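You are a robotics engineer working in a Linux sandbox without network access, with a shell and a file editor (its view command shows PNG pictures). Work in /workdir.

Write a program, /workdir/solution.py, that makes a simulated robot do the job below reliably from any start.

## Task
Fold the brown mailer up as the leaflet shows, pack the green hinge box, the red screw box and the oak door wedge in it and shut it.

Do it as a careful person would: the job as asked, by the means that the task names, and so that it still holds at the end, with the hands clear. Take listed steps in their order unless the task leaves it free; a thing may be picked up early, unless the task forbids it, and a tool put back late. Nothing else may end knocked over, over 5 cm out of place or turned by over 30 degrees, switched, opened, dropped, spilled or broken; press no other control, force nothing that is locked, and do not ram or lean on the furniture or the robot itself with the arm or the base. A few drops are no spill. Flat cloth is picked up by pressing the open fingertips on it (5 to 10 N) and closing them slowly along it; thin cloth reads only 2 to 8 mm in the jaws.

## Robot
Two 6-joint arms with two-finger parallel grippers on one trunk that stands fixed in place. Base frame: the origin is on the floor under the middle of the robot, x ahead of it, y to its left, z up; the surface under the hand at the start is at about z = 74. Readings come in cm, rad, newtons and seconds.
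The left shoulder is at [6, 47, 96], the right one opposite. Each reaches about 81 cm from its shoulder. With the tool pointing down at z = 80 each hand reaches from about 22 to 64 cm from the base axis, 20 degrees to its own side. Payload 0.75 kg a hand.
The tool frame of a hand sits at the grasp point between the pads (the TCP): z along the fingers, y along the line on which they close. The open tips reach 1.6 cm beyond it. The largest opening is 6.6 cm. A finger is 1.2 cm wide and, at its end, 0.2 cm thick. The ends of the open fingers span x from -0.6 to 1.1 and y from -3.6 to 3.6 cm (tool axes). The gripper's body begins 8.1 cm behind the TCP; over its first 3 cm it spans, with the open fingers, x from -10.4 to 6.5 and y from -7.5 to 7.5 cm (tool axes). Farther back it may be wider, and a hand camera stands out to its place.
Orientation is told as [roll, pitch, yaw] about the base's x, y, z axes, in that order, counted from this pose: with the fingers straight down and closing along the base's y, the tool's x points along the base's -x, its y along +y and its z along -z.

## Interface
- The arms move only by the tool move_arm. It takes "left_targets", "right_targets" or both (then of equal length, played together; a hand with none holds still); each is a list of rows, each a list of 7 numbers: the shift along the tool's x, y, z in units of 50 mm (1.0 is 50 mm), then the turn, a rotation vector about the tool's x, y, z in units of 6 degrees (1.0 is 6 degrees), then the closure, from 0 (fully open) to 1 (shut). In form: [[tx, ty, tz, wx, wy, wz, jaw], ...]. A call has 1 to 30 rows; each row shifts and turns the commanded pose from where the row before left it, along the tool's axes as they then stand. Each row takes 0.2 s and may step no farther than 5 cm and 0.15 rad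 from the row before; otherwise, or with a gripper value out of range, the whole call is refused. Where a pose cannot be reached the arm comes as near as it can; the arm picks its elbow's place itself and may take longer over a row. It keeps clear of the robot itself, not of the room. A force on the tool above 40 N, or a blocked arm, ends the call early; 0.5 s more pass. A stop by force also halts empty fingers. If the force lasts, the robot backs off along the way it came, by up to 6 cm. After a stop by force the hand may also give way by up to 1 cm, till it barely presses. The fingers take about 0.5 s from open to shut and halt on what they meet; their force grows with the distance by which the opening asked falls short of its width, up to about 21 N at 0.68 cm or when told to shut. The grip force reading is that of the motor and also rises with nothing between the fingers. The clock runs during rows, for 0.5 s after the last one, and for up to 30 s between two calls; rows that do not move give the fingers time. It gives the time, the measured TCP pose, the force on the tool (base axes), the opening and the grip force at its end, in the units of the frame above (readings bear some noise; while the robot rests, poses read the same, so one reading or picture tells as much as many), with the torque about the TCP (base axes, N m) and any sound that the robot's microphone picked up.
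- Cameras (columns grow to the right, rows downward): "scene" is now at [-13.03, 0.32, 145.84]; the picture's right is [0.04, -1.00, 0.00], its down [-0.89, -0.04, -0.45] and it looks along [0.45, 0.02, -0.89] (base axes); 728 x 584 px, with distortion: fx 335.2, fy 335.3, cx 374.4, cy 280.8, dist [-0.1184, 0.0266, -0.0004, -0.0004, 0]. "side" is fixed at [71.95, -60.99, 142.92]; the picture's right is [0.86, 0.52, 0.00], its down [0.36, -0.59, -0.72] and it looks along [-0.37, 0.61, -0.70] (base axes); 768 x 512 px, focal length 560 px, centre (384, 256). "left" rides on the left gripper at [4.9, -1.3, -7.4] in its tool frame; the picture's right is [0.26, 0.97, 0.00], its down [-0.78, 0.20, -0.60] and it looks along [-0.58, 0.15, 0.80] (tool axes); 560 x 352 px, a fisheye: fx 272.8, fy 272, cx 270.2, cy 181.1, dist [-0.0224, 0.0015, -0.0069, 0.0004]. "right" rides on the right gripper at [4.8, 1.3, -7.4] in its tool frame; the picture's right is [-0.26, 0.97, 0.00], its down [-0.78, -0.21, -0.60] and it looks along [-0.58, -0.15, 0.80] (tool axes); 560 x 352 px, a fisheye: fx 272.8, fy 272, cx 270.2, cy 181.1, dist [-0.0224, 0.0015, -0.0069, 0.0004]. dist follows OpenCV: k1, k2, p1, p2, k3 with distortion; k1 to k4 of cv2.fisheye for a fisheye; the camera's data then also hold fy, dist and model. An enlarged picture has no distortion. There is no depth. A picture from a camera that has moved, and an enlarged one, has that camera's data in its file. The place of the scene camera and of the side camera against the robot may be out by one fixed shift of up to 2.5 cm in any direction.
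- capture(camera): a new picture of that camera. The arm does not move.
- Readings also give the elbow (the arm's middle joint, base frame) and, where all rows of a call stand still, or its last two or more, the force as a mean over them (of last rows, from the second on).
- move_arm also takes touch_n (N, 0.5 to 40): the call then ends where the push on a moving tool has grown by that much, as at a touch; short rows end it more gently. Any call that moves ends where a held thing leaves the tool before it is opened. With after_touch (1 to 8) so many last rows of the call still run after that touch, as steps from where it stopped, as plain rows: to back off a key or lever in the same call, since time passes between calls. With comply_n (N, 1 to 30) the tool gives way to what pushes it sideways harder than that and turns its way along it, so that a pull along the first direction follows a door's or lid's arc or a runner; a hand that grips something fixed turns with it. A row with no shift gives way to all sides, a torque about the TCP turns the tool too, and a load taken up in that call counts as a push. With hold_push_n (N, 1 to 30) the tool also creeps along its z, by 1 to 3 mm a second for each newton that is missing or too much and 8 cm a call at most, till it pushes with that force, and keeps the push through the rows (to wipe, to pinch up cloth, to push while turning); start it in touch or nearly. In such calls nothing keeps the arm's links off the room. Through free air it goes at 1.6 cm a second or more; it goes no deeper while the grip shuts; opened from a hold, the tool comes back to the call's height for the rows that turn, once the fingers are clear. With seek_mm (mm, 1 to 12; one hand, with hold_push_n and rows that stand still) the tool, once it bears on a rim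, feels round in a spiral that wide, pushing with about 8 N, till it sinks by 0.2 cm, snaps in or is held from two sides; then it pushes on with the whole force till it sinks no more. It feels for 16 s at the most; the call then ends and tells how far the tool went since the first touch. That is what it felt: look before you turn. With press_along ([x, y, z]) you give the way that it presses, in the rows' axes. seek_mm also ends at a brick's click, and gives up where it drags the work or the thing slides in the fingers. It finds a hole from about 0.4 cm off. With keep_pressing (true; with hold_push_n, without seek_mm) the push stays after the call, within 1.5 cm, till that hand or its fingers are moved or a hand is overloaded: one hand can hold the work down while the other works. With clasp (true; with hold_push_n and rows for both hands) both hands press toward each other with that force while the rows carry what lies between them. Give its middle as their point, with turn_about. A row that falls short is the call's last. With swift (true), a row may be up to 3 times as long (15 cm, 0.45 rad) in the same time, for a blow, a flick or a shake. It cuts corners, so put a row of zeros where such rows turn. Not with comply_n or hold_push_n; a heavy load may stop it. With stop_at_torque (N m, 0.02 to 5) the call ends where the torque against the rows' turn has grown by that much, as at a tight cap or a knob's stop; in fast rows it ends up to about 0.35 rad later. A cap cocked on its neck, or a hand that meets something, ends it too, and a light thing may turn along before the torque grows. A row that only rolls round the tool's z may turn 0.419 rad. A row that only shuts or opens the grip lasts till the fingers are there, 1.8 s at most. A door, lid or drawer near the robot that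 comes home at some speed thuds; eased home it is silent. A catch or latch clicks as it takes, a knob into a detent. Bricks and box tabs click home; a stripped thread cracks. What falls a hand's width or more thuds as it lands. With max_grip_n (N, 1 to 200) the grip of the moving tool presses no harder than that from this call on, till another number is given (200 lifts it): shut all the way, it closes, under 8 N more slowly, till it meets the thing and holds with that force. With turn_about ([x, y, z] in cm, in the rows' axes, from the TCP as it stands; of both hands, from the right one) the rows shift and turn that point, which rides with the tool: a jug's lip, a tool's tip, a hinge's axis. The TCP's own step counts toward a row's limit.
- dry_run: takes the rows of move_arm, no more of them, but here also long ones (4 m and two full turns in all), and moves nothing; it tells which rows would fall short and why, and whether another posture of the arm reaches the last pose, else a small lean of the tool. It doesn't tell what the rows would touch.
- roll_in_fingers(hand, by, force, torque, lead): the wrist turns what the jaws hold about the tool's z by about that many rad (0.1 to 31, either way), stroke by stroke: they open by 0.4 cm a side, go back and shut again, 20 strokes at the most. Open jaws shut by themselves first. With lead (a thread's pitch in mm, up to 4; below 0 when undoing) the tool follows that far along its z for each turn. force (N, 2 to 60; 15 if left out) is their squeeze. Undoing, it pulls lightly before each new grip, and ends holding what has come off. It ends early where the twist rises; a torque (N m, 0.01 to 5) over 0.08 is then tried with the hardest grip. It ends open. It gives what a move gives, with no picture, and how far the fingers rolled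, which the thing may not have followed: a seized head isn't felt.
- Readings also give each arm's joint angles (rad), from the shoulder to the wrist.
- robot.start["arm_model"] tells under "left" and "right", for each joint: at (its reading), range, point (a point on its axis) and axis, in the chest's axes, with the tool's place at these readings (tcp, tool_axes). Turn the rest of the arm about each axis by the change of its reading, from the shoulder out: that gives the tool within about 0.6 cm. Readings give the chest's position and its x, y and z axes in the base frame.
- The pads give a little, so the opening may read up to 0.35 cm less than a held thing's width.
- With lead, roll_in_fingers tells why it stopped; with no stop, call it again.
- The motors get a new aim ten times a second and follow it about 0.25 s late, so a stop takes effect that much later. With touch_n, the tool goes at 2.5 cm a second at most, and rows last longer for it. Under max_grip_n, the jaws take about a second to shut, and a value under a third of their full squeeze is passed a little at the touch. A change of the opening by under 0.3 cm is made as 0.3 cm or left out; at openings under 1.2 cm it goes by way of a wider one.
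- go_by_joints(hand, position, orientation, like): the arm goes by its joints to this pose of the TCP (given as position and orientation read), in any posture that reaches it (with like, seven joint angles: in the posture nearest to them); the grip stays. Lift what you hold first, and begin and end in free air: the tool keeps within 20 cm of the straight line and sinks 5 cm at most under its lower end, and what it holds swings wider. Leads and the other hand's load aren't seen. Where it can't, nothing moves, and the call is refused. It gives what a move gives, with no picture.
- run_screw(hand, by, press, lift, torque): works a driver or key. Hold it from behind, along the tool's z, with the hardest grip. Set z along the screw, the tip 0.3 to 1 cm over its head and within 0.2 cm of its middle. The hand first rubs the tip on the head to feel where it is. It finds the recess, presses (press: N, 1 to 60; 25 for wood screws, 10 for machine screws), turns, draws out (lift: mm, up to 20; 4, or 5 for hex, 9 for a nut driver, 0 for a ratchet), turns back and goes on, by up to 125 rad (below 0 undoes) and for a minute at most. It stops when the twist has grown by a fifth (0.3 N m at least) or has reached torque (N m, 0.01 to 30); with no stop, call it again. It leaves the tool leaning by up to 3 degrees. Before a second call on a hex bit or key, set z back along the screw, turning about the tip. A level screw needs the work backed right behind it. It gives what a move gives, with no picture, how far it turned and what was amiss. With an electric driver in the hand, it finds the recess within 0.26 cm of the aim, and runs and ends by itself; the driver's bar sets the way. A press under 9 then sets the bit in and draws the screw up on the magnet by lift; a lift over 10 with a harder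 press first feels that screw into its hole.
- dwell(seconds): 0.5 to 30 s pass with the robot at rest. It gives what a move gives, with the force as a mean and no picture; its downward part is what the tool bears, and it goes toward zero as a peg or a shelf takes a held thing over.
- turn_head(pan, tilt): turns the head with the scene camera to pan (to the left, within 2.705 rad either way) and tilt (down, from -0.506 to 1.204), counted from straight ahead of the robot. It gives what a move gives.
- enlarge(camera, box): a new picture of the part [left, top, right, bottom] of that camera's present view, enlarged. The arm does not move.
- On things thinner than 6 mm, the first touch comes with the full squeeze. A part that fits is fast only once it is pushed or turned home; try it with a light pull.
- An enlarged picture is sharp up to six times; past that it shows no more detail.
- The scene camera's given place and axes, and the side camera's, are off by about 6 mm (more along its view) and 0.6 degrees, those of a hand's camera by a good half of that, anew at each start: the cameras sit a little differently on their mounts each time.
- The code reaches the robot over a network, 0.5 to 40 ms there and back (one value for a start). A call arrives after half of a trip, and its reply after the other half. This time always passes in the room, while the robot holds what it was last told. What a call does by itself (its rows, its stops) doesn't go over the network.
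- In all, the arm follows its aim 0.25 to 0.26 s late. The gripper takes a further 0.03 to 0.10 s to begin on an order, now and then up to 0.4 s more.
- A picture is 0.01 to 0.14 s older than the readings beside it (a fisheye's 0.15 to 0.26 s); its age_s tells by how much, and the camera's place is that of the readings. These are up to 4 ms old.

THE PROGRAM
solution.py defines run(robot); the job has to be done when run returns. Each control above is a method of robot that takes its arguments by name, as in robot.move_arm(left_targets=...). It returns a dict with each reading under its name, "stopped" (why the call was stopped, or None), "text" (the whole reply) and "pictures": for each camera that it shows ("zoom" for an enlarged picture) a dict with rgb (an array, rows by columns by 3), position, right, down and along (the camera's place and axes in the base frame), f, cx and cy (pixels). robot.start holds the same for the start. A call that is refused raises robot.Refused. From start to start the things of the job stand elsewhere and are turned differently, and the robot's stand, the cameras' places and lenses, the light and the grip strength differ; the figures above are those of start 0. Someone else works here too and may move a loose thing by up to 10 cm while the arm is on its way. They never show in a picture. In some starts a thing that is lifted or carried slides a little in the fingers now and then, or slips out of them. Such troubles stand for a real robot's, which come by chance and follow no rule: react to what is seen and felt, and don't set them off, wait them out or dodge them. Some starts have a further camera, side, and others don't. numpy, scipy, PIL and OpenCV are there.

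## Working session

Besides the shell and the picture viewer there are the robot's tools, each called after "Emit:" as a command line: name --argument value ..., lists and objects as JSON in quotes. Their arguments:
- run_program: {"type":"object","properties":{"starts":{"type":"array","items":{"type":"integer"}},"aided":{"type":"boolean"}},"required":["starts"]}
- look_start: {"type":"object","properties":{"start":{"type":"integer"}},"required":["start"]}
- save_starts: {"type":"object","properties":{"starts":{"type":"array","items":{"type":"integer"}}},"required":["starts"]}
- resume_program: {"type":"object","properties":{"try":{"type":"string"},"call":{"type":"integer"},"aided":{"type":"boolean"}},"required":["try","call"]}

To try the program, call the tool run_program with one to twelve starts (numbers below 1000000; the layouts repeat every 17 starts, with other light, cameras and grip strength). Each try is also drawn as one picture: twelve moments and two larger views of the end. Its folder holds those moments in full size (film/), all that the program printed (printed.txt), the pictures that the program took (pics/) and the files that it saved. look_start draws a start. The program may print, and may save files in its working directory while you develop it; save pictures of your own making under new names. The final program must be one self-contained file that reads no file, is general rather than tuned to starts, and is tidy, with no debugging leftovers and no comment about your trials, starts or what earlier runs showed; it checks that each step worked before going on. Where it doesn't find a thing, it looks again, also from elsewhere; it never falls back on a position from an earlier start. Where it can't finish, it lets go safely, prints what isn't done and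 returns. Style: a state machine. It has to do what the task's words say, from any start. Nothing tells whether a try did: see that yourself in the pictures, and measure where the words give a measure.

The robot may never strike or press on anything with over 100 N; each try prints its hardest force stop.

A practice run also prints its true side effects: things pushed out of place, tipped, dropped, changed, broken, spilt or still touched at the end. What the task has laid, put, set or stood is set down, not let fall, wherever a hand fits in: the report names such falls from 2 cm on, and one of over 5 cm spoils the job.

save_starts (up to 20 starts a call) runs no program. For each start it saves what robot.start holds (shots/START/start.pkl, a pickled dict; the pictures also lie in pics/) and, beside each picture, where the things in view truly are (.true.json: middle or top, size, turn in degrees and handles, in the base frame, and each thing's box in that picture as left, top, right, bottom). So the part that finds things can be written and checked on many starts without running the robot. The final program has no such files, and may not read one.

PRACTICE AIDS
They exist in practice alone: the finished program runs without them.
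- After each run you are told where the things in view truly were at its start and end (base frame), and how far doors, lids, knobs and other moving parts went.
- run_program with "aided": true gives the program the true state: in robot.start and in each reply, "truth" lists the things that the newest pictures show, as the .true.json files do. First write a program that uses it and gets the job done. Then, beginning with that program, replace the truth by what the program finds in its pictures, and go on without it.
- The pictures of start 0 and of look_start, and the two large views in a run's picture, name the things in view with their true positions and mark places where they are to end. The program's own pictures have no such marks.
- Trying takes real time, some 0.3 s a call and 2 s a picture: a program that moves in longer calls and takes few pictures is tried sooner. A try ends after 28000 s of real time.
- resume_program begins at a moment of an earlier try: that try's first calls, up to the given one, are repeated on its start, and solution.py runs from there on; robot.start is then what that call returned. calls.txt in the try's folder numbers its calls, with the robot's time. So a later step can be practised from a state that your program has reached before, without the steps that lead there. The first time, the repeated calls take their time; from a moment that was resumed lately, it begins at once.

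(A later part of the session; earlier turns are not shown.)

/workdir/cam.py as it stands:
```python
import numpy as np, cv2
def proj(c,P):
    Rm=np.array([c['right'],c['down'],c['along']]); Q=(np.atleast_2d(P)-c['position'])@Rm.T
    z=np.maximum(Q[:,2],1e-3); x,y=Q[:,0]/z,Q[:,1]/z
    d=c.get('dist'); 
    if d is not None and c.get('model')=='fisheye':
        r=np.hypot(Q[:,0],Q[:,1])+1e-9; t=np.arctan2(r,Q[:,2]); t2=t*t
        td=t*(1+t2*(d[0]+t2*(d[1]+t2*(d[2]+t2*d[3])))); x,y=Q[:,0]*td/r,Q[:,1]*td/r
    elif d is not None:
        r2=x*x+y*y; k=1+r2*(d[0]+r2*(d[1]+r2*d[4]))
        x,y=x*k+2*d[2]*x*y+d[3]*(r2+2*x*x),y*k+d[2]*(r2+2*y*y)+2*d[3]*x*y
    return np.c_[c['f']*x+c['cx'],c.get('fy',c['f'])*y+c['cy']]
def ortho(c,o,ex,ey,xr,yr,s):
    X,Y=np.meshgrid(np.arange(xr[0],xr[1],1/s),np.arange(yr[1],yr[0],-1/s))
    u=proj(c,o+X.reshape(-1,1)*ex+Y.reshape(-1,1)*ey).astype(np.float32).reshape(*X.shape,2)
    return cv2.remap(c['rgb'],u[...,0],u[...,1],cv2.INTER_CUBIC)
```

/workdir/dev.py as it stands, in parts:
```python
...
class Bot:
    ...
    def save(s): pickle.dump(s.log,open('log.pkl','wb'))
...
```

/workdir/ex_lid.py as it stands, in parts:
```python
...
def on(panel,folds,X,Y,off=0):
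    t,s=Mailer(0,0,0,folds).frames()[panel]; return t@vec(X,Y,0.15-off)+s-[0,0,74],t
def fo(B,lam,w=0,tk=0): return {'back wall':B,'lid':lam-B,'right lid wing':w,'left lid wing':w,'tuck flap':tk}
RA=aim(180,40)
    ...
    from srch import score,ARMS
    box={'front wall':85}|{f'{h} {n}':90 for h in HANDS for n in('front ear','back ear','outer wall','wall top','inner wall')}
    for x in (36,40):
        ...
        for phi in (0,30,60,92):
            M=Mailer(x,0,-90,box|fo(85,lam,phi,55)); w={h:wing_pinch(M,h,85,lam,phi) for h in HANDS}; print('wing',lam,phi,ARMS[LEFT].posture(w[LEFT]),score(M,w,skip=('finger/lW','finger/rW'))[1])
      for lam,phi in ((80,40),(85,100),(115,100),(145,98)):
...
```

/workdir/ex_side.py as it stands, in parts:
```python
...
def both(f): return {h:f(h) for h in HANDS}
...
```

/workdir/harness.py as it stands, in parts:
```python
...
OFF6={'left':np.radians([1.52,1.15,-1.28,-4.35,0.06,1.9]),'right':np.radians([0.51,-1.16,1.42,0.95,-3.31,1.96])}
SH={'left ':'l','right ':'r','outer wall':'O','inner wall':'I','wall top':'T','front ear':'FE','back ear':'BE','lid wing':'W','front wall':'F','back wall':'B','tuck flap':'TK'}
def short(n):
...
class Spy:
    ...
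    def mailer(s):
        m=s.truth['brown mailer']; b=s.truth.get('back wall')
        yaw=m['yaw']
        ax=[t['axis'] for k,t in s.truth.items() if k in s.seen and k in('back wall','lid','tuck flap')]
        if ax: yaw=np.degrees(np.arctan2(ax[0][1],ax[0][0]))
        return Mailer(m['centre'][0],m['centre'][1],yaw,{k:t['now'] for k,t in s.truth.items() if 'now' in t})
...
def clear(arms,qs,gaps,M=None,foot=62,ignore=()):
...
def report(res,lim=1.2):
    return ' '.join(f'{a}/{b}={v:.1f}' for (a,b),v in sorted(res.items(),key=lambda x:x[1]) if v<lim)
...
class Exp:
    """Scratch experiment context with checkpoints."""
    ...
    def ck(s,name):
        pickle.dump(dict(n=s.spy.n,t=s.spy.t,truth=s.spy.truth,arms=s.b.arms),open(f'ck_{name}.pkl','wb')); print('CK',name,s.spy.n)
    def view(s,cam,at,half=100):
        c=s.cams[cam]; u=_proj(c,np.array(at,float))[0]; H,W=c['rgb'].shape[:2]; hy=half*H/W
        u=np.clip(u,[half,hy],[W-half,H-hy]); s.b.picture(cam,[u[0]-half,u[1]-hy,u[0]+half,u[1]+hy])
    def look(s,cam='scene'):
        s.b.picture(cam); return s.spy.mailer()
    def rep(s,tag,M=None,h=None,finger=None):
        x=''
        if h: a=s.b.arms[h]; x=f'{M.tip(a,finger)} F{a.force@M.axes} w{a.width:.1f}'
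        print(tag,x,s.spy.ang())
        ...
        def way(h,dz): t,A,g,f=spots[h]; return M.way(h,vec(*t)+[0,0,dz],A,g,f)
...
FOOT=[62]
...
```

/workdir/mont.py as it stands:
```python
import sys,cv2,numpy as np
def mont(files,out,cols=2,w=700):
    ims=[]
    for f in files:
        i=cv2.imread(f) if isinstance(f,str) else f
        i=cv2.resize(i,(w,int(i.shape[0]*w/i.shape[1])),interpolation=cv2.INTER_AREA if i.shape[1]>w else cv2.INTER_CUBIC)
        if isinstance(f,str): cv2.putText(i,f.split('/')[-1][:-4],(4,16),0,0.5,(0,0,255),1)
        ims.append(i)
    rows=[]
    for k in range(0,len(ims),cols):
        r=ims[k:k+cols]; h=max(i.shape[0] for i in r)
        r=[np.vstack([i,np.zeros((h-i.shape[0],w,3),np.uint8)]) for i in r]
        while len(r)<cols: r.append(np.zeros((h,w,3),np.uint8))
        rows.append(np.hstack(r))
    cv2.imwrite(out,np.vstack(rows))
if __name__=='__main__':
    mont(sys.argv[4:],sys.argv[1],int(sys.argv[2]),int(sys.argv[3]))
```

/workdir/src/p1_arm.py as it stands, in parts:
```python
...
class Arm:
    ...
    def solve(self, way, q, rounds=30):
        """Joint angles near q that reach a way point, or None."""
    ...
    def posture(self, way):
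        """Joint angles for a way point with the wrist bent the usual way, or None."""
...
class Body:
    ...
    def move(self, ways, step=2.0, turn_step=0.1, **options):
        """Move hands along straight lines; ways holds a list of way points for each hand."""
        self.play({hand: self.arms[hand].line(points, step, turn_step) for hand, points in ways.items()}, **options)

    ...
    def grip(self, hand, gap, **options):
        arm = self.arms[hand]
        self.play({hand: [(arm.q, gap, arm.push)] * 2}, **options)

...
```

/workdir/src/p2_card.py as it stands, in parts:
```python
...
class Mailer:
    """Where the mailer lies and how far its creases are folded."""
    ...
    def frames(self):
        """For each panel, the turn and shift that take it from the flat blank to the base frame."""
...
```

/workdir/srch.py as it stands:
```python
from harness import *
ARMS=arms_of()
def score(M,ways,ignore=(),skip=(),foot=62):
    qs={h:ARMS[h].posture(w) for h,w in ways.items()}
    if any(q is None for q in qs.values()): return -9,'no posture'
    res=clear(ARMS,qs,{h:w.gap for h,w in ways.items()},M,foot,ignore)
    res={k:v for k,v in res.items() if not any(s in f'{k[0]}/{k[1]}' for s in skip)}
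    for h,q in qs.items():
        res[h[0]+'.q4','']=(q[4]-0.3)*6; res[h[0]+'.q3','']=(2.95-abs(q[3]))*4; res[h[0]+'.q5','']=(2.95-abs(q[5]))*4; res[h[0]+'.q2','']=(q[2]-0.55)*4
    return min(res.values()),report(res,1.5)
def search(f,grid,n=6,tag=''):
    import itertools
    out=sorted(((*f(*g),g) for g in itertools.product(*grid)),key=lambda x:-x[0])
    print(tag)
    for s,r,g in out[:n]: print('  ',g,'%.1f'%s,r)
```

View /workdir/v/leaf.png

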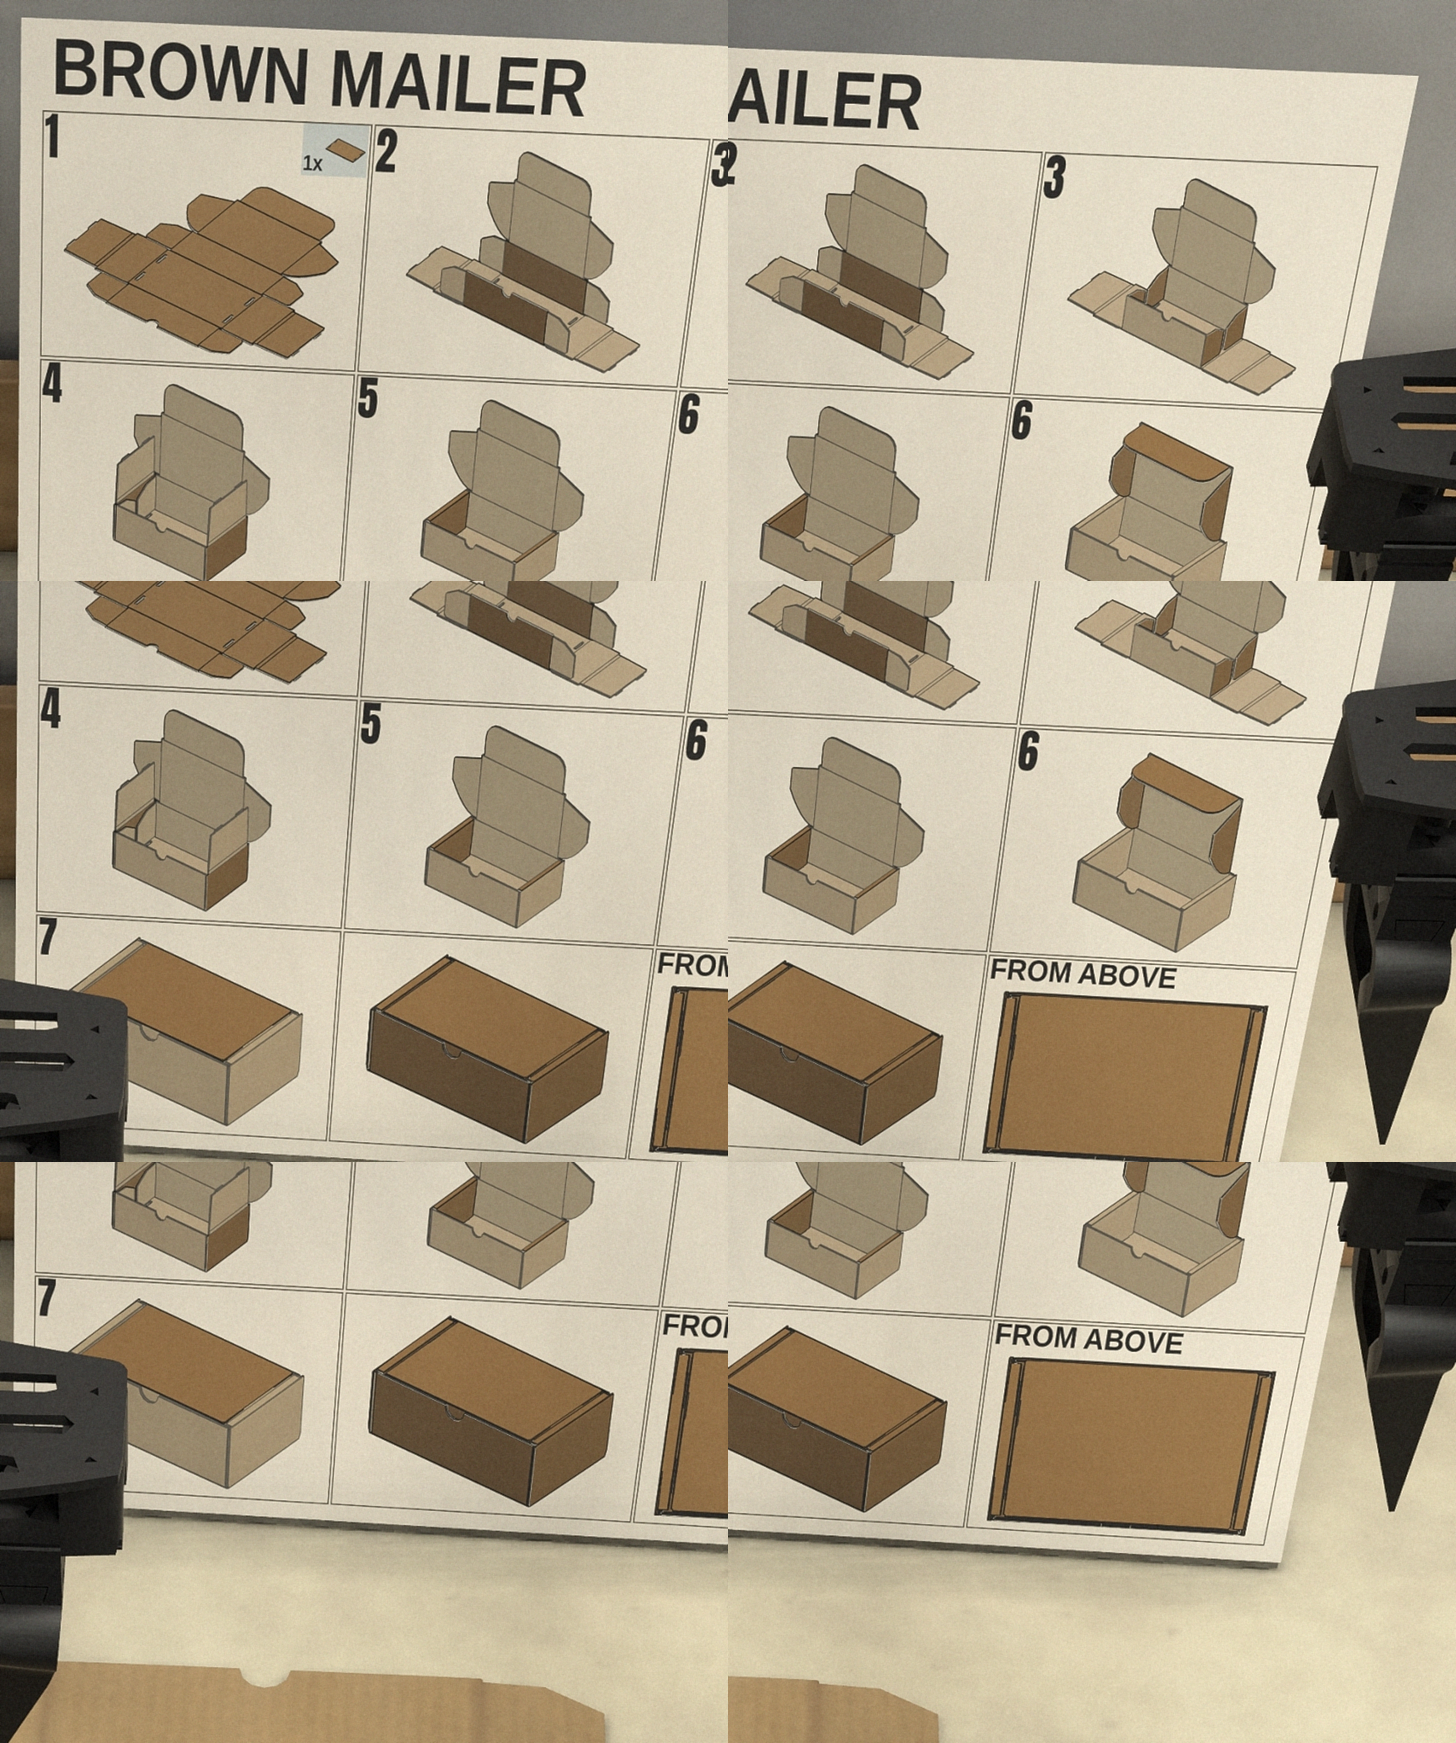

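```bash
cd /workdir
cat > t3.py <<'E'
from ex_lid import *
from srch import score,ARMS
import itertools
box={'front wall':89}|{f'{h} {n}':90 for h in HANDS for n in('front ear','back ear','outer wall','wall top','inner wall')}
def wp(M,h,lam,phi,ga,roll,u=2.8,v=6.6,g=0):
    p,t=on('right lid wing',fo(89,lam,phi),WING_X+u,LID_Y+v); return M.way(h,p,t@aim(180+ga,0,roll),g)
for x in (34,40):
  for ga,roll,l0 in itertools.product((40,55,70,85),(90,-90),(85,)):
    path=[(l0,p) for p in (0,15,30,45,60,75,90)]+[(l,90) for l in (100,110,120,130,138)]
    arm=ARMS[LEFT]; q=None; Q=[]; worst={}
    for lam,phi in path:
        M=Mailer(x,0,-90,box|fo(89,lam,phi)); w=wp(M,LEFT,lam,phi,ga,roll)
        q=arm.posture(w) if q is None else arm.solve(w,q,60)
        if q is None: break
        Q.append(q)
        for k,v in clear(ARMS,{LEFT:q},{LEFT:0},M,62).items():
            if 'finger/lW' not in f'{k[0]}/{k[1]}': worst[k]=min(worst.get(k,9),v)
    if q is None: print(x,ga,roll,'fail',len(Q)); continue
    Q=np.array(Q); print(x,ga,roll,'q3',Q[:,3].min().round(2),Q[:,3].max().round(2),'q4',Q[:,4].min().round(2),Q[:,4].max().round(2),'q5',Q[:,5].min().round(2),Q[:,5].max().round(2),'q2',Q[:,2].min().round(2),Q[:,2].max().round(2),report(worst,1.5))
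print(ARMS[LEFT].limits)
E
python3 t3.py
```

```text
34 40 90 fail 3
34 40 -90 fail 3
34 55 90 q3 -1.65 0.76 q4 0.38 1.4 q5 -1.44 2.69 q2 1.67 1.95 l.motor/deck=-0.7 l.forearm/deck=0.2 l.finger/lI=1.3 l.finger/lT=1.3 l.finger/F=1.4 l.finger/lO=1.4
34 55 -90 fail 3
34 70 90 q3 -1.5 0.39 q4 0.79 1.15 q5 -1.08 2.52 q2 1.51 1.92 
34 70 -90 fail 3
34 85 90 q3 -1.27 0.13 q4 0.83 1.26 q5 -0.86 2.26 q2 1.31 1.9 l.finger/TK=0.6 l.finger/lid=1.1 l.d405/TK=1.2
34 85 -90 fail 3
40 40 90 q3 1.1 2.13 q4 -1.58 0.94 q5 -1.78 -0.39 q2 1.61 1.99 l.forearm/deck=-2.4 l.motor/deck=-1.9 l.finger/F=0.0 l.finger/lI=0.2 l.finger/lT=0.2 l.finger/lFE=0.4 l.finger/lO=0.6 l.cube/table=1.3
40 40 -90 q3 1.1 2.13 q4 -1.59 0.94 q5 1.36 2.75 q2 1.61 1.99 l.d405/table=-3.7 l.forearm/deck=-2.4 l.motor/deck=-1.9 l.finger/F=-0.1 l.finger/lI=-0.0 l.finger/lT=0.0 l.finger/lFE=0.2 l.finger/lO=0.4
40 55 90 q3 -1.77 0.7 q4 0.46 1.33 q5 -1.4 2.66 q2 1.47 1.85 l.motor/deck=0.2 l.forearm/deck=0.2 l.finger/lI=1.3 l.finger/lT=1.3 l.finger/F=1.4 l.finger/lO=1.4
40 55 -90 fail 4
40 70 90 q3 -1.6 0.37 q4 0.8 1.14 q5 -1.1 2.48 q2 1.27 1.85 
40 70 -90 fail 3
40 85 90 q3 -1.33 0.12 q4 0.8 1.4 q5 -0.91 2.18 q2 1.02 1.82 l.finger/TK=0.6 l.finger/lid=1.1 l.d405/TK=1.2
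40 85 -90 fail 3
[[-3.05  3.05]
 [-1.82  1.22]
 [ 0.03  3.11]
 [-3.05  3.05]
 [-1.83  2.2 ]
 [-3.05  3.05]]
```

```bash
cd /workdir; cat > ex_lid.py <<'E'
from harness import *
def on(panel,folds,X,Y,off=0):
    t,s=Mailer(0,0,0,folds).frames()[panel]; return t@vec(X,Y,0.15-off)+s-[0,0,74],t
def fo(B,lam,w=0,tk=0): return {'back wall':B,'lid':lam-B,'right lid wing':w,'left lid wing':w,'tuck flap':tk}
RA=aim(180,72)
def ridge(M,h,z=6.6,X=9.55,F=0,g=4,Y=0): return M.way(h,(X,Y,z),RA,g,None,(-0.15*F,0,-F))
def tuck_pinch(M,h,B,lam,phi,g=0,back=0,ga=10,roll=-90,X=6.3,s=3.1):
    p,t=on('tuck flap',fo(B,lam,0,phi),X,TUCK_Y+s); A=t@aim(180+ga,0,roll); return M.way(h,p-back*A[:,2],A,g)
def wing_pinch(M,h,B,lam,phi,g=0,back=0,ga=70,out=0,F=0):
    p,t=on('right lid wing',fo(B,lam,phi),WING_X+2.8,LID_Y+6.8,out); A=t@aim(180+ga,0,90); return M.way(h,p-back*A[:,2],A,g,None,(0,0,-F))
def tuck_push(M,h,B,lam,phi,off=0.15,F=0,A=aim(115,42),X=-1,s=3.0):
    p,t=on('tuck flap',fo(B,lam,0,phi),X,TUCK_Y+s,off); return M.way(h,p,A,0,None,F*t[:,2])
BOX={'front wall':89}|{f'{h} {n}':90 for h in HANDS for n in('front ear','back ear','outer wall','wall top','inner wall')}
def trace(h,items,others=None,skip=(),foot=62,lim=1.3):
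    from srch import ARMS
    arm=ARMS[h]; q=None; Q=[]; worst={}
    for M,w in items:
        q=arm.posture(w) if q is None else arm.solve(w,q,60)
        if q is None: return 'fail %d'%len(Q)
        Q.append(q); qs={h:q}; gs={h:w.gap}
        if others: o=others(M); qs[OTHER[h]]=ARMS[OTHER[h]].posture(o); gs[OTHER[h]]=o.gap
        for k,v in clear(ARMS,qs,gs,M,foot).items():
            if not any(s in f'{k[0]}/{k[1]}' for s in skip): worst[k]=min(worst.get(k,9),v)
    Q=np.array(Q); return ' '.join(f'q{j}[{Q[:,j].min():.1f},{Q[:,j].max():.1f}]' for j in (2,3,4,5))+' '+report(worst,lim)
E
cat > t3.py <<'E'
from ex_lid import *
import itertools
for x in (34,40):
  for ga,roll,lam in itertools.product((-15,0,15),(90,-90),(120,)):
    it=[(M,tuck_pinch(M,LEFT,89,lam,p,ga=ga,roll=roll)) for p in range(0,101,10) for M in [Mailer(x,0,-90,BOX|fo(89,lam,88,p))]]
    print(x,ga,roll,lam,trace(LEFT,it,lambda M:ridge(M,RIGHT),('l.finger/TK','r.finger/r')))
  for az,pi in itertools.product((100,115,130),(35,50)):
    it=[(M,tuck_push(M,LEFT,89,l,p,A=aim(az,pi))) for l,p in ((125,45),(135,75),(142,108),(152,108),(160,105)) for M in [Mailer(x,0,-90,BOX|fo(89,l,88,p))]]
    print(x,az,pi,trace(LEFT,it,lambda M:ridge(M,RIGHT),('r.finger/r',)))
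E
python3 t3.py
```

```text
34 -15 90 120 q2[2.0,2.0] q3[1.8,2.1] q4[1.2,1.6] q5[1.4,3.0] r.d405/TK=-0.1 l.finger/lW=0.2 r.finger/lid=0.5 l.finger/lid=1.0 r.finger/TK=1.0
34 -15 -90 120 q2[2.0,2.0] q3[1.8,2.1] q4[1.2,1.6] q5[-1.8,-0.2] r.d405/TK=-0.1 l.finger/lW=0.1 r.finger/lid=0.5 l.finger/lid=0.6 r.finger/TK=1.0
34 0 90 120 q2[2.2,2.2] q3[2.1,2.2] q4[1.3,1.4] q5[1.1,3.0] r.d405/TK=-0.1 l.finger/lW=-0.0 r.finger/lid=0.5 r.finger/TK=1.0
34 0 -90 120 q2[2.2,2.2] q3[2.1,2.2] q4[1.3,1.4] q5[-2.0,-0.1] r.d405/TK=-0.1 l.finger/lW=-0.1 r.finger/lid=0.5 r.finger/TK=1.0
34 15 90 120 fail 0
34 15 -90 120 q2[2.2,2.4] q3[2.2,2.6] q4[1.0,1.6] q5[-2.2,-0.1] r.d405/TK=-0.1 l.finger/lW=0.1 r.finger/lid=0.5 r.finger/TK=1.0
34 100 35 q2[1.6,1.6] q3[-1.3,-1.2] q4[1.0,1.0] q5[1.9,2.2] l.cube/deck=-0.6 l.finger/TK=0.0 r.finger/lid=0.5 r.finger/TK=1.0
34 100 50 q2[1.5,1.6] q3[-0.9,-0.8] q4[0.9,1.0] q5[1.6,1.8] l.finger/TK=0.5 r.finger/lid=0.5 l.finger/lid=0.7 r.finger/TK=1.0
34 115 35 q2[1.8,1.8] q3[-1.6,-1.3] q4[0.7,0.7] q5[1.9,2.3] l.cube/deck=-0.3 l.finger/TK=0.0 r.finger/lid=0.5 r.finger/TK=1.0 l.finger/lid=1.1
34 115 50 q2[1.7,1.7] q3[-1.0,-0.8] q4[0.6,0.7] q5[1.4,1.7] l.finger/TK=0.2 l.finger/lid=0.4 r.finger/lid=0.5 r.finger/TK=1.0
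34 130 35 q2[1.9,2.0] q3[-2.0,-1.6] q4[0.5,0.6] q5[2.0,2.5] l.finger/TK=0.0 r.finger/lid=0.5 l.finger/lid=0.6 l.cube/deck=0.8 r.finger/TK=1.0 l.finger/F=1.2
34 130 50 q2[1.8,1.8] q3[-1.2,-0.7] q4[0.4,0.5] q5[1.1,1.6] l.finger/TK=-0.1 l.finger/lid=0.0 r.finger/lid=0.5 r.finger/TK=1.0
40 -15 90 120 fail 0
40 -15 -90 120 q2[1.8,1.8] q3[1.7,2.0] q4[1.3,1.6] q5[-1.6,-0.0] r.d405/TK=-0.1 l.finger/lW=0.1 r.finger/lid=0.5 l.finger/lid=0.6 r.finger/TK=1.0
40 0 90 120 fail 0
40 0 -90 120 q2[2.0,2.0] q3[2.0,2.1] q4[1.3,1.3] q5[-1.9,-0.0] r.d405/TK=-0.1 l.finger/lW=-0.1 r.finger/lid=0.5 r.finger/TK=1.0
40 15 90 120 fail 0
40 15 -90 120 q2[2.1,2.2] q3[2.0,2.5] q4[1.0,1.5] q5[-2.1,0.1] r.d405/TK=-0.1 l.finger/lW=0.1 r.finger/lid=0.5 r.finger/TK=1.0
40 100 35 q2[1.5,1.6] q3[-1.3,-1.2] q4[0.9,0.9] q5[1.8,2.1] l.finger/TK=0.0 r.finger/lid=0.5 r.finger/TK=1.0
40 100 50 q2[1.4,1.5] q3[-0.9,-0.8] q4[0.8,0.9] q5[1.4,1.7] l.finger/TK=0.5 r.finger/lid=0.5 l.finger/lid=0.7 r.finger/TK=1.0
40 115 35 q2[1.7,1.8] q3[-1.6,-1.4] q4[0.6,0.6] q5[1.8,2.2] l.finger/TK=0.0 r.finger/lid=0.5 r.finger/TK=1.0 l.finger/lid=1.1
40 115 50 q2[1.6,1.6] q3[-1.0,-0.7] q4[0.6,0.7] q5[1.2,1.5] l.finger/TK=0.2 l.finger/lid=0.4 r.finger/lid=0.5 r.finger/TK=1.0
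40 130 35 q2[1.9,1.9] q3[-2.1,-1.6] q4[0.4,0.5] q5[1.9,2.5] l.finger/TK=0.0 r.finger/lid=0.5 l.finger/lid=0.6 r.finger/TK=1.0 l.finger/F=1.2
40 130 50 q2[1.7,1.7] q3[-1.0,-0.6] q4[0.3,0.5] q5[0.8,1.3] l.finger/TK=-0.1 l.finger/lid=0.0 r.finger/lid=0.5 r.finger/TK=1.0
```

```bash
cd /workdir; cat > solution.py <<'E'
import sys; sys.path.insert(0,'/workdir')
from ex_side import *
from ex_lid import *
def run(robot):
    e=Exp(robot,(49,'pressed')); b=e.b; L,R=LEFT,RIGHT; FOOT[0]=66
    e.look('side'); M=e.look(); B=M.folds['back wall']; lam=B+M.folds['lid']
    def W(h,l,p,g=0,back=0,F=0,out=0): return wing_pinch(M,h,B,l,p,g,back,F=F,out=out)
    p0={h:M.folds[h+' lid wing'] for h in HANDS}
    e.go(both(lambda h:W(h,lam,p0[h],4,5))); M=e.look(); e.rep('pre')
    b.move(both(lambda h:[W(h,lam,p0[h],4)]),step=1.2)
    b.move(both(lambda h:[W(h,lam,p0[h],0)]*3)); e.look('side'); e.rep('pinched',M,R)
    for T in (((lam,20),(lam,30),(lam,40),(lam,50)),((lam,60),(lam,70),(lam,80),(lam,92)),((97,92),(105,92),(113,92)),((120,92),(128,91),(135,91),(142,90))):
        b.move(both(lambda h:[W(h,l,p) for l,p in T]),step=1,turn_step=0.08); e.look('side'); e.view('scene',M.origin+[0,0,10],100); e.rep(T[-1],M,R)
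    b.robot.dwell(seconds=4)
    b.move(both(lambda h:[W(h,142,90,1.2)]*2)); e.look('side'); e.rep('open')
    b.move(both(lambda h:[W(h,142,90,1.2,4),W(h,125,80,1.2,6,out=3)]),step=1); e.look('side'); e.view('side',M.origin+[0,0,10],130); M=e.look(); e.rep('wings in'); e.ck('wingsin')
E
```

```text
(no output)
```

Emit:
resume_program --try "049_start6" --call 308 --aided true

```text
start 6: the program ran to its end; ended at 483 s after 26 calls; force stops 0; side effects: none; picture: runs/050_start6/film.png
truly, at the start (base frame, cm): brown mailer middle [32.4, -5.9, 74.1], turned -98.0 degrees; green hinge box middle [24.9, 40.8, 74.9], turned -17.0 degrees; brown mailer inside top [32.8, -5.9, 74.3], turned -98.0 degrees; red screw box middle [28.6, -34.8, 74.9], turned -167.0 degrees; oak door wedge middle [42.0, -30.8, 74.9], turned 155.0 degrees; brown mailer right back ear middle [39.4, -18.7, 74.1], turned to 0.0 degrees (shut 90.0, open 0.0); brown mailer right lid wing middle [48.3, -18.9, 74.1], turned to 0.0 degrees (shut 90.0, open 0.0); brown mailer right wall top middle [30.2, -22.0, 74.1], turned to 0.0 degrees (shut 90.0, open 0.0); brown mailer left outer wall middle [34.1, 6.7, 74.1], turned to -0.0 degrees (shut 90.0, open 0.0); brown mailer right inner wall middle [29.7, -25.4, 74.1], turned to 0.0 degrees (shut 90.0, open 0.0); brown mailer left wall top middle [34.6, 10.2, 74.1], turned to 0.0 degrees (shut 90.0, open 0.0); brown mailer right outer wall middle [30.7, -18.5, 74.1], turned to -0.0 degrees (shut 90.0, open 0.0); brown mailer left inner wall middle [35.0, 13.6, 74.1], turned to 0.0 degrees (shut 90.0, open 0.0); brown mailer left back ear middle [42.6, 4.6, 74.1], turned to 0.0 degrees (shut 90.0, open 0.0); brown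 mailer left front ear middle [25.4, 6.9, 74.1], turned to -0.0 degrees (shut 90.0, open 0.0); brown mailer back wall middle [41.1, -7.1, 74.1], turned to -0.0 degrees (shut 90.0, open 0.0)
truly, at the end (base frame, cm): brown mailer middle [41.0, 1.5, 74.1], turned -90.0 degrees; green hinge box middle [24.9, 40.8, 74.9], turned -17.0 degrees; brown mailer inside top [41.4, 1.5, 74.3], turned -90.0 degrees; red screw box middle [28.6, -34.8, 74.9], turned -167.0 degrees; oak door wedge middle [42.0, -30.8, 74.9], turned 155.0 degrees; brown mailer right lid wing middle [41.8, -7.3, 84.2], turned to 83.0 degrees (shut 90.0, open 0.0); brown mailer left lid wing middle [41.9, 10.1, 84.2], turned to 84.7 degrees (shut 90.0, open 0.0); brown mailer right wall top middle [40.9, -7.8, 80.4], turned to 92.1 degrees (shut 90.0, open 0.0); brown mailer left wall top middle [41.1, 10.7, 80.5], turned to 87.4 degrees (shut 90.0, open 0.0); brown mailer right front ear middle [37.8, -7.8, 77.2], turned to 89.5 degrees (shut 90.0, open 0.0); brown mailer left front ear middle [37.9, 10.8, 77.2], turned to 89.5 degrees (shut 90.0, open 0.0); brown mailer right outer wall middle [40.9, -8.1, 77.3], turned to 89.5 degrees (shut 90.0, open 0.0); brown mailer tuck flap middle [39.9, 1.5, 92.5], turned to 1.1 degrees (shut 90.0, open 0.0); brown mailer right inner wall middle [40.9, -7.4, 77.3], turned to 87.3 degrees (shut 90.0, open 0.0); brown mailer left outer wall middle [41.1, 11.1, 77.3], turned to 89.5 degrees (shut 90.0, open 0.0); brown mailer left inner wall middle [41.1, 10.4, 77.4], turned to 91.9 degrees (shut 90.0, open 0.0)
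truly, parts that move: brown mailer right back ear turns from 90 (shut) to 0 (open) degrees: 0 at the start, 0 to 89.5 on the way, 89.5 at the end; brown mailer right lid wing turns from 90 (shut) to 0 (open) degrees: 0 at the start, 0 to 92.5 on the way, 83 at the end; brown mailer right wall top turns from 90 (shut) to 0 (open) degrees: 0 at the start, 0 to 92.2 on the way, 92.1 at the end; brown mailer left outer wall turns from 90 (shut) to 0 (open) degrees: -0 at the start, -0 to 89.8 on the way, 89.5 at the end; brown mailer right inner wall turns from 90 (shut) to 0 (open) degrees: 0 at the start, 0 to 99.8 on the way, 87.3 at the end; brown mailer left wall top turns from 90 (shut) to 0 (open) degrees: 0 at the start, 0 to 88.5 on the way, 87.4 at the end; brown mailer right outer wall turns from 90 (shut) to 0 (open) degrees: -0 at the start, -0 to 89.6 on the way, 89.5 at the end; brown mailer left inner wall turns from 90 (shut) to 0 (open) degrees: 0 at the start, 0 to 105.7 on the way, 91.9 at the end
pre  B~89 F~89 lI=92 lT=88 lW=14 rI~87 rT=92 |[40.2, 1.4, 74.1] -90 t0
pinched [11.23  5.82 13.11] F[ 2.4 -1.   2.9] w0.2 B~89 F~89 lI=92 lT=88 lW=14 lid=2 rI~87 rT=92 |[40.3, 1.4, 74.2] -90 t1
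(90.5, 50) [10.15  3.47 13.06] F[-2.4  2.2 -2.3] w0.2 B~89 F~89 lI=92 lT=88 lW=49 rI=87 rT=92 rW=51 |[40.3, 1.3, 74.2] -89 t0
(90.5, 92) [ 8.17  2.86 13.22] F[ 4.7  -3.31 -0.2 ] w0.2 B~89 F~89 lI=92 lT=88 lW=91 rI=87 rT=92 rW=92 |[40.5, 1.2, 74.2] -90 t0
(113, 92) [ 8.17  0.63 11.81] F[-2.9  1.1 -1.3] w0.2 B~89 F~89 lI=92 lT=88 lW=91 lid=19 rI=87 rT=92 rW=92 |[41.0, 1.3, 74.4] -89 t2
(142, 90) [ 8.36 -0.99  8.49] F[-0.8 -0.1  1.5] w0.2 B~89 F~89 lI=92 lT=88 lW=89 lid~19 rI=87 rT=92 rW=90 |[41.1, 1.2, 74.4] -90 t2
open  B~89 F~89 lI=92 lT=88 lW=85 lid~19 rI=87 rT=92 rW=83 |[41.0, 1.5, 74.1] -90 t0
wings in  B~89 F~89 lI=92 lT=87 lW=85 lid~19 rI=87 rT=92 rW=83 |[41.0, 1.5, 74.1] -90 t0
CK wingsin 334
```

```bash
cd /workdir; ls runs/050*/pics | tail -20; python3 mont.py v/a.png 3 520 $(ls runs/050*/pics/*zoom.png|tail -5) $(ls runs/050*/pics/*scene.png|tail -1)
```

```text
377_side.json
377_side.png
378_zoom.json
378_zoom.png
380_side.json
380_side.png
381_zoom.json
381_zoom.png
383_side.json
383_side.png
384_zoom.json
384_zoom.png
387_side.json
387_side.png
389_side.json
389_side.png
390_zoom.json
390_zoom.png
391_scene.json
391_scene.png
```

View /workdir/v/a.png

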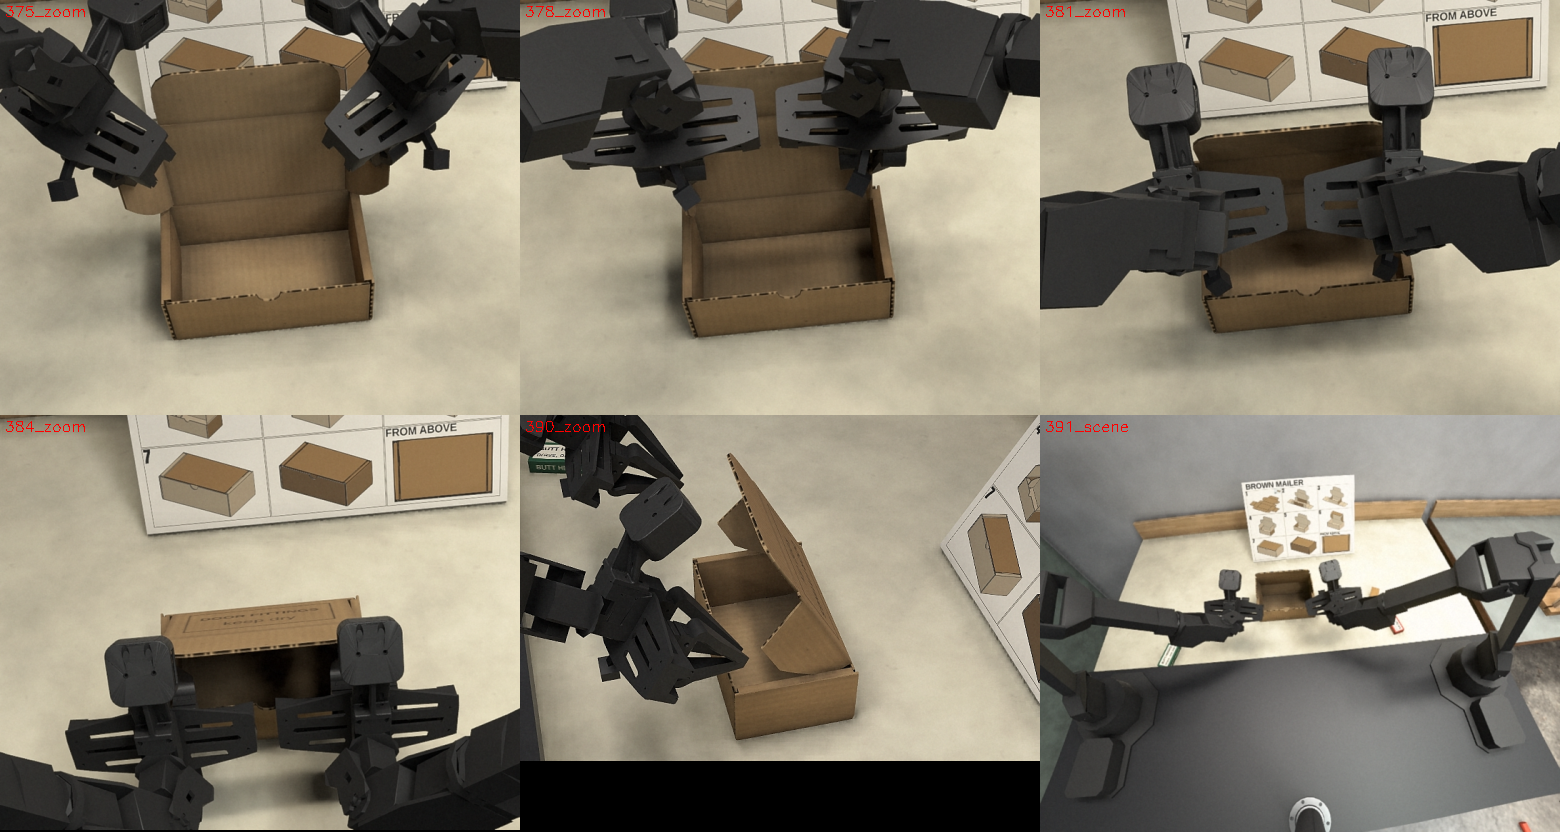

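```bash
cd /workdir
cat > solution.py <<'E'
import sys; sys.path.insert(0,'/workdir')
from ex_side import *
from ex_lid import *
def run(robot):
    e=Exp(robot,(50,'wingsin')); b=e.b; L,R=LEFT,RIGHT; FOOT[0]=66
    e.spy.truth['lid']['now']=30
    M=e.spy.mailer(); B=89; lam=119
    def H(z=6.6,F=0,X=9.55): return M0.way(R,(X,2.0,z),aim(180,68),3.5,None,(-0.1*F,0,-F))
    M0=M
    e.go({R:H(9,X=11),L:tuck_pinch(M,L,B,lam,0,6,6,ga=0)}); M=M0=e.look(); e.look('side'); e.rep('pre')
    b.move({R:[H(7.5),H(6.6)]},step=0.7); b.move({R:[H(6.6,7),H(6.6,14)]}); M=e.look(); e.rep('held',M,R)
    def T(p,g=0,back=0,l=lam): return tuck_pinch(M,L,B,l,p,g,back,ga=0,X=6.4)
    b.move({L:[T(0,6)]}); b.grip(L,0); e.look('side'); e.rep('pinched',M,L)
    for ps in ((10,20,30,40,50,60),(70,80,90),(96,104)):
        b.move({L:[T(p) for p in ps]},step=1); e.look('side'); e.rep(ps[-1],M,L)
    b.robot.dwell(seconds=5); e.view('side',M.origin+[0,0,10],130); e.rep('dwelt')
    b.move({L:[T(p) for p in (90,75,60,48)]},step=1.5,turn_step=0.14)
    b.move({L:[T(48,2)]*2+[T(48,2,4),T(48,2,9)]}); e.look('side'); M=e.look(); e.view('side',M.origin+[0,0,10],130); e.rep('tuck'); e.ck('tuck')
    lam=B+M.folds['lid']; tk=M.folds['tuck flap']; A=aim(108,42)
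    def P(l,p,off=0.15,F=0): return tuck_push(M,L,B,l,p,off,F,A,X=-1.5,s=3.2)
    e.go({L:P(lam,tk,3)}); b.move({L:[P(lam,tk,0.5)]},step=1)
    for S in (((lam+3,tk+5,1),(lam+6,tk+15,2),(lam+9,tk+25,3)),((133,85,4),(137,97,4),(141,108,5)),((146,109,5),(151,109,5)),((156,107,5),(161,104,4))):
        b.move({L:[P(l,p,F=F) for l,p,F in S]},step=0.6); e.look('side'); e.view('side',M.origin+[0,0,7],110); e.rep(S[-1],M,L)
    b.move({L:[P(161,104,0.5),P(150,90,2.5)]},step=1); e.look('side'); M=e.look(); e.view('side',M.origin+[0,0,7],110); e.rep('in'); e.ck('tuckin')
E
```

```text
(no output)
```

Emit:
resume_program --try "050_start6" --call 334 --aided true

```text
start 6: the program ran to its end; ended at 532 s after 42 calls; force stops 0; side effects: hp mailer lid is still touched; picture: runs/051_start6/film.png
truly, at the start (base frame, cm): brown mailer middle [32.4, -5.9, 74.1], turned -98.0 degrees; green hinge box middle [24.9, 40.8, 74.9], turned -17.0 degrees; brown mailer inside top [32.8, -5.9, 74.3], turned -98.0 degrees; red screw box middle [28.6, -34.8, 74.9], turned -167.0 degrees; oak door wedge middle [42.0, -30.8, 74.9], turned 155.0 degrees; brown mailer right back ear middle [39.4, -18.7, 74.1], turned to 0.0 degrees (shut 90.0, open 0.0); brown mailer right lid wing middle [48.3, -18.9, 74.1], turned to 0.0 degrees (shut 90.0, open 0.0); brown mailer right wall top middle [30.2, -22.0, 74.1], turned to 0.0 degrees (shut 90.0, open 0.0); brown mailer left outer wall middle [34.1, 6.7, 74.1], turned to -0.0 degrees (shut 90.0, open 0.0); brown mailer right inner wall middle [29.7, -25.4, 74.1], turned to 0.0 degrees (shut 90.0, open 0.0); brown mailer left wall top middle [34.6, 10.2, 74.1], turned to 0.0 degrees (shut 90.0, open 0.0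); brown mailer right outer wall middle [30.7, -18.5, 74.1], turned to -0.0 degrees (shut 90.0, open 0.0); brown mailer left inner wall middle [35.0, 13.6, 74.1], turned to 0.0 degrees (shut 90.0, open 0.0); brown mailer left back ear middle [42.6, 4.6, 74.1], turned to 0.0 degrees (shut 90.0, open 0.0); brown mailer left front ear middle [25.4, 6.9, 74.1], turned to -0.0 degrees (shut 90.0, open 0.0); brown mailer back wall middle [41.1, -7.1, 74.1], turned to -0.0 degrees (shut 90.0, open 0.0)
truly, at the end (base frame, cm): brown mailer middle [44.6, 3.3, 82.1], turned -91.0 degrees; green hinge box middle [24.9, 40.8, 74.9], turned -17.0 degrees; brown mailer inside top [44.2, 3.3, 82.3], turned -91.0 degrees; red screw box middle [28.6, -34.8, 74.9], turned -167.0 degrees; oak door wedge middle [42.0, -30.8, 74.9], turned 155.0 degrees; brown mailer right outer wall middle [41.5, -6.3, 80.6], turned to 89.6 degrees (shut 90.0, open 0.0); brown mailer back wall middle [39.1, 3.4, 85.5], turned to 91.2 degrees (shut 90.0, open 0.0); brown mailer right inner wall middle [41.5, -5.5, 80.6], turned to 87.3 degrees (shut 90.0, open 0.0); brown mailer right wall top middle [38.8, -5.9, 79.1], turned to 92.0 degrees (shut 90.0, open 0.0); brown mailer right back ear middle [40.3, -5.9, 83.4], turned to 89.5 degrees (shut 90.0, open 0.0); brown mailer lid middle [32.0, 3.6, 80.7], turned to 7.9 degrees (shut 90.0, open 0.0); brown mailer right lid wing middle [32.8, -6.3, 79.2], turned to 51.4 degrees (shut 90.0, open 0.0); brown mailer left wall top middle [39.2, 12.7, 79.1], turned to 87.4 degrees (shut 90.0, open 0.0); brown mailer left lid wing middle [33.3, 13.5, 79.2], turned to 50.9 degrees (shut 90.0, open 0.0); brown mailer tuck flap middle [25.4, 3.7, 75.8], turned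 to -1.5 degrees (shut 90.0, open 0.0); brown mailer left outer wall middle [42.0, 12.9, 80.6], turned to 89.6 degrees (shut 90.0, open 0.0)
truly, parts that move: brown mailer right back ear turns from 90 (shut) to 0 (open) degrees: 0 at the start, 0 to 89.5 on the way, 89.5 at the end; brown mailer right lid wing turns from 90 (shut) to 0 (open) degrees: 0 at the start, 0 to 92.5 on the way, 51.4 at the end; brown mailer right wall top turns from 90 (shut) to 0 (open) degrees: 0 at the start, 0 to 92.2 on the way, 92 at the end; brown mailer left outer wall turns from 90 (shut) to 0 (open) degrees: -0 at the start, -0 to 89.6 on the way, 89.6 at the end; brown mailer right inner wall turns from 90 (shut) to 0 (open) degrees: 0 at the start, 0 to 87.3 on the way, 87.3 at the end; brown mailer left wall top turns from 90 (shut) to 0 (open) degrees: 0 at the start, 0 to 87.6 on the way, 87.4 at the end; brown mailer right outer wall turns from 90 (shut) to 0 (open) degrees: -0 at the start, -0 to 89.6 on the way, 89.6 at the end; brown mailer left inner wall turns from 90 (shut) to 0 (open) degrees: 0 at the start, 0 to 91.9 on the way, 91.9 at the end
pre  B=91 F=89 lI~92 lT=87 lW=85 lid=28 rI=87 rT=92 rW=83 |[41.0, 1.5, 74.1] -90 t0
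held [10.73  0.95  4.  ] F[0.2 0.  1.7] w3.5 B=91 F=89 lI~92 lT=87 lW=85 lid=28 rI=87 rT=92 rW=83 |[41.0, 1.5, 74.2] -91 t0
pinched [ 6.07 -1.08 18.74] F[-3.25 -4.24  1.1 ] w0.2 B=91 F=89 lI~92 lT=87 lW=84 lid=27 rI=87 rT=92 rW=83 |[40.9, 1.5, 74.2] -93 t0
60 [ 6.27 -2.72 16.06] F[-1.09 -0.61  1.6 ] w0.2 B~91 F=89 TK=2 lI=92 lT=87 lW=82 lid=24 rI=87 rT=92 rW=80 |[55.2, 1.5, 81.3] -90 t61
90 [ 6.04 -2.36 14.72] F[-0.96 -3.01  2.8 ] w0.2 B~91 F~89 TK=4 lI=92 lT=87 lW=81 lid=24 rI=87 rT=92 rW=80 |[57.8, 1.3, 89.2] -90 t90
104 [ 6.19 -1.9  13.81] F[-0.78 -2.01  1.1 ] w0.2 B~91 F~89 TK=6 lI=92 lT=87 lW=81 lid=24 rI=87 rT=92 rW=80 |[57.8, 1.6, 91.9] -90 t101
dwelt  B~91 F~89 TK=6 lI=92 lT=87 lW=81 lid=24 rI=87 rT=92 rW=80 |[57.9, 1.6, 91.9] -90 t102
tuck  B=91 F~90 TK~4 lI=92 lT=87 lW=80 lid~23 rI=87 rT=92 rW=79 |[44.4, 1.7, 81.4] -92 t107
CK tuck 357
(121.3, 28.8, 3) [-1.63 -3.13 16.88] F[3.83 2.32 0.5 ] w0.0 B=91 F~90 lI=92 lT=87 lW~80 lid=22 rI=87 rT=92 rW=79 |[44.4, 1.7, 81.4] -92 t107
(141, 108, 5) [-0.79 -1.56 12.47] F[-1.52  0.65 13.5 ] w0.0 B=91 F~90 lI=92 lT=87 lW~80 lid=22 rI=87 rT=92 rW=79 |[45.6, 1.7, 80.5] -92 t97
(151, 109, 5) [-1.8  -2.47 11.95] F[ 1.39  0.24 18.9 ] w0.0 B=91 F~90 lI=92 lT=87 lW=79 lid=21 rI=87 rT=92 rW=78 |[46.4, 1.6, 79.8] -92 t90
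(161, 104, 4) [-2.57 -2.77 11.92] F[-3.2 -3.1 27.1] w0.0 B=91 F~90 lI=92 lT=87 lW=79 lid=21 rI=87 rT=92 rW=78 |[46.4, 1.6, 79.8] -92 t90
in  B=91 F~90 lI=92 lT=87 lW=51 lid=8 rI=87 rT=92 rW=51 |[44.6, 3.3, 82.1] -91 t118
CK tuckin 376
```

```bash
cd /workdir; ls runs/051*/pics | grep png| tail -24 | head -8; python3 - <<'E'
from PIL import Image
import glob
fs=sorted(glob.glob('runs/051*/pics/*.png'))[-24:]
print(fs[:8])
E
cat runs/051*/calls.txt | sed -n 334,348p | cut -c1-200
```

```text
394_scene.png
397_scene.png
398_side.png
401_scene.png
404_side.png
406_side.png
408_side.png
410_side.png
['runs/051_start6/pics/394_scene.png', 'runs/051_start6/pics/397_scene.png', 'runs/051_start6/pics/398_side.png', 'runs/051_start6/pics/401_scene.png', 'runs/051_start6/pics/404_side.png', 'runs/051_start6/pics/406_side.png', 'runs/051_start6/pics/408_side.png', 'runs/051_start6/pics/410_side.png']
334 482.6 s capture
335 489.8 s move_arm
336 492.1 s move_arm
337 492.1 s capture
338 492.1 s capture
339 493.7 s move_arm
340 494.6 s move_arm
341 494.6 s capture
342 495.8 s move_arm
343 497.1 s move_arm
344 497.1 s capture
345 500.1 s move_arm
346 500.1 s capture
347 501.9 s move_arm
348 501.9 s capture
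```

```bash
cd /workdir; cat > crop.py <<'E'
import sys
from PIL import Image
# crop.py out scale l t r b files...
out,sc=sys.argv[1],float(sys.argv[2]); box=list(map(int,sys.argv[3:7])); ims=[Image.open(f).crop(box) for f in sys.argv[7:]]
w,h=int(ims[0].width*sc),int(ims[0].height*sc); cols=max(1,min(len(ims),1600//w)); rows=-(-len(ims)//cols)
S=Image.new('RGB',(w*cols,h*rows))
for i,m in enumerate(ims): S.paste(m.resize((w,h),Image.BICUBIC),(i%cols*w,i//cols*h))
S.save(out)
E
python3 crop.py v/a.png 2.6 250 120 550 380 runs/051*/pics/398_side.png runs/051*/pics/404_side.png;  python3 crop.py v/b.png 4 290 140 490 290 runs/051*/pics/397_scene.png runs/051*/pics/401_scene.png; python3 mont.py v/c.png 1 1500 v/a.png v/b.png
```

```text
(no output)
```

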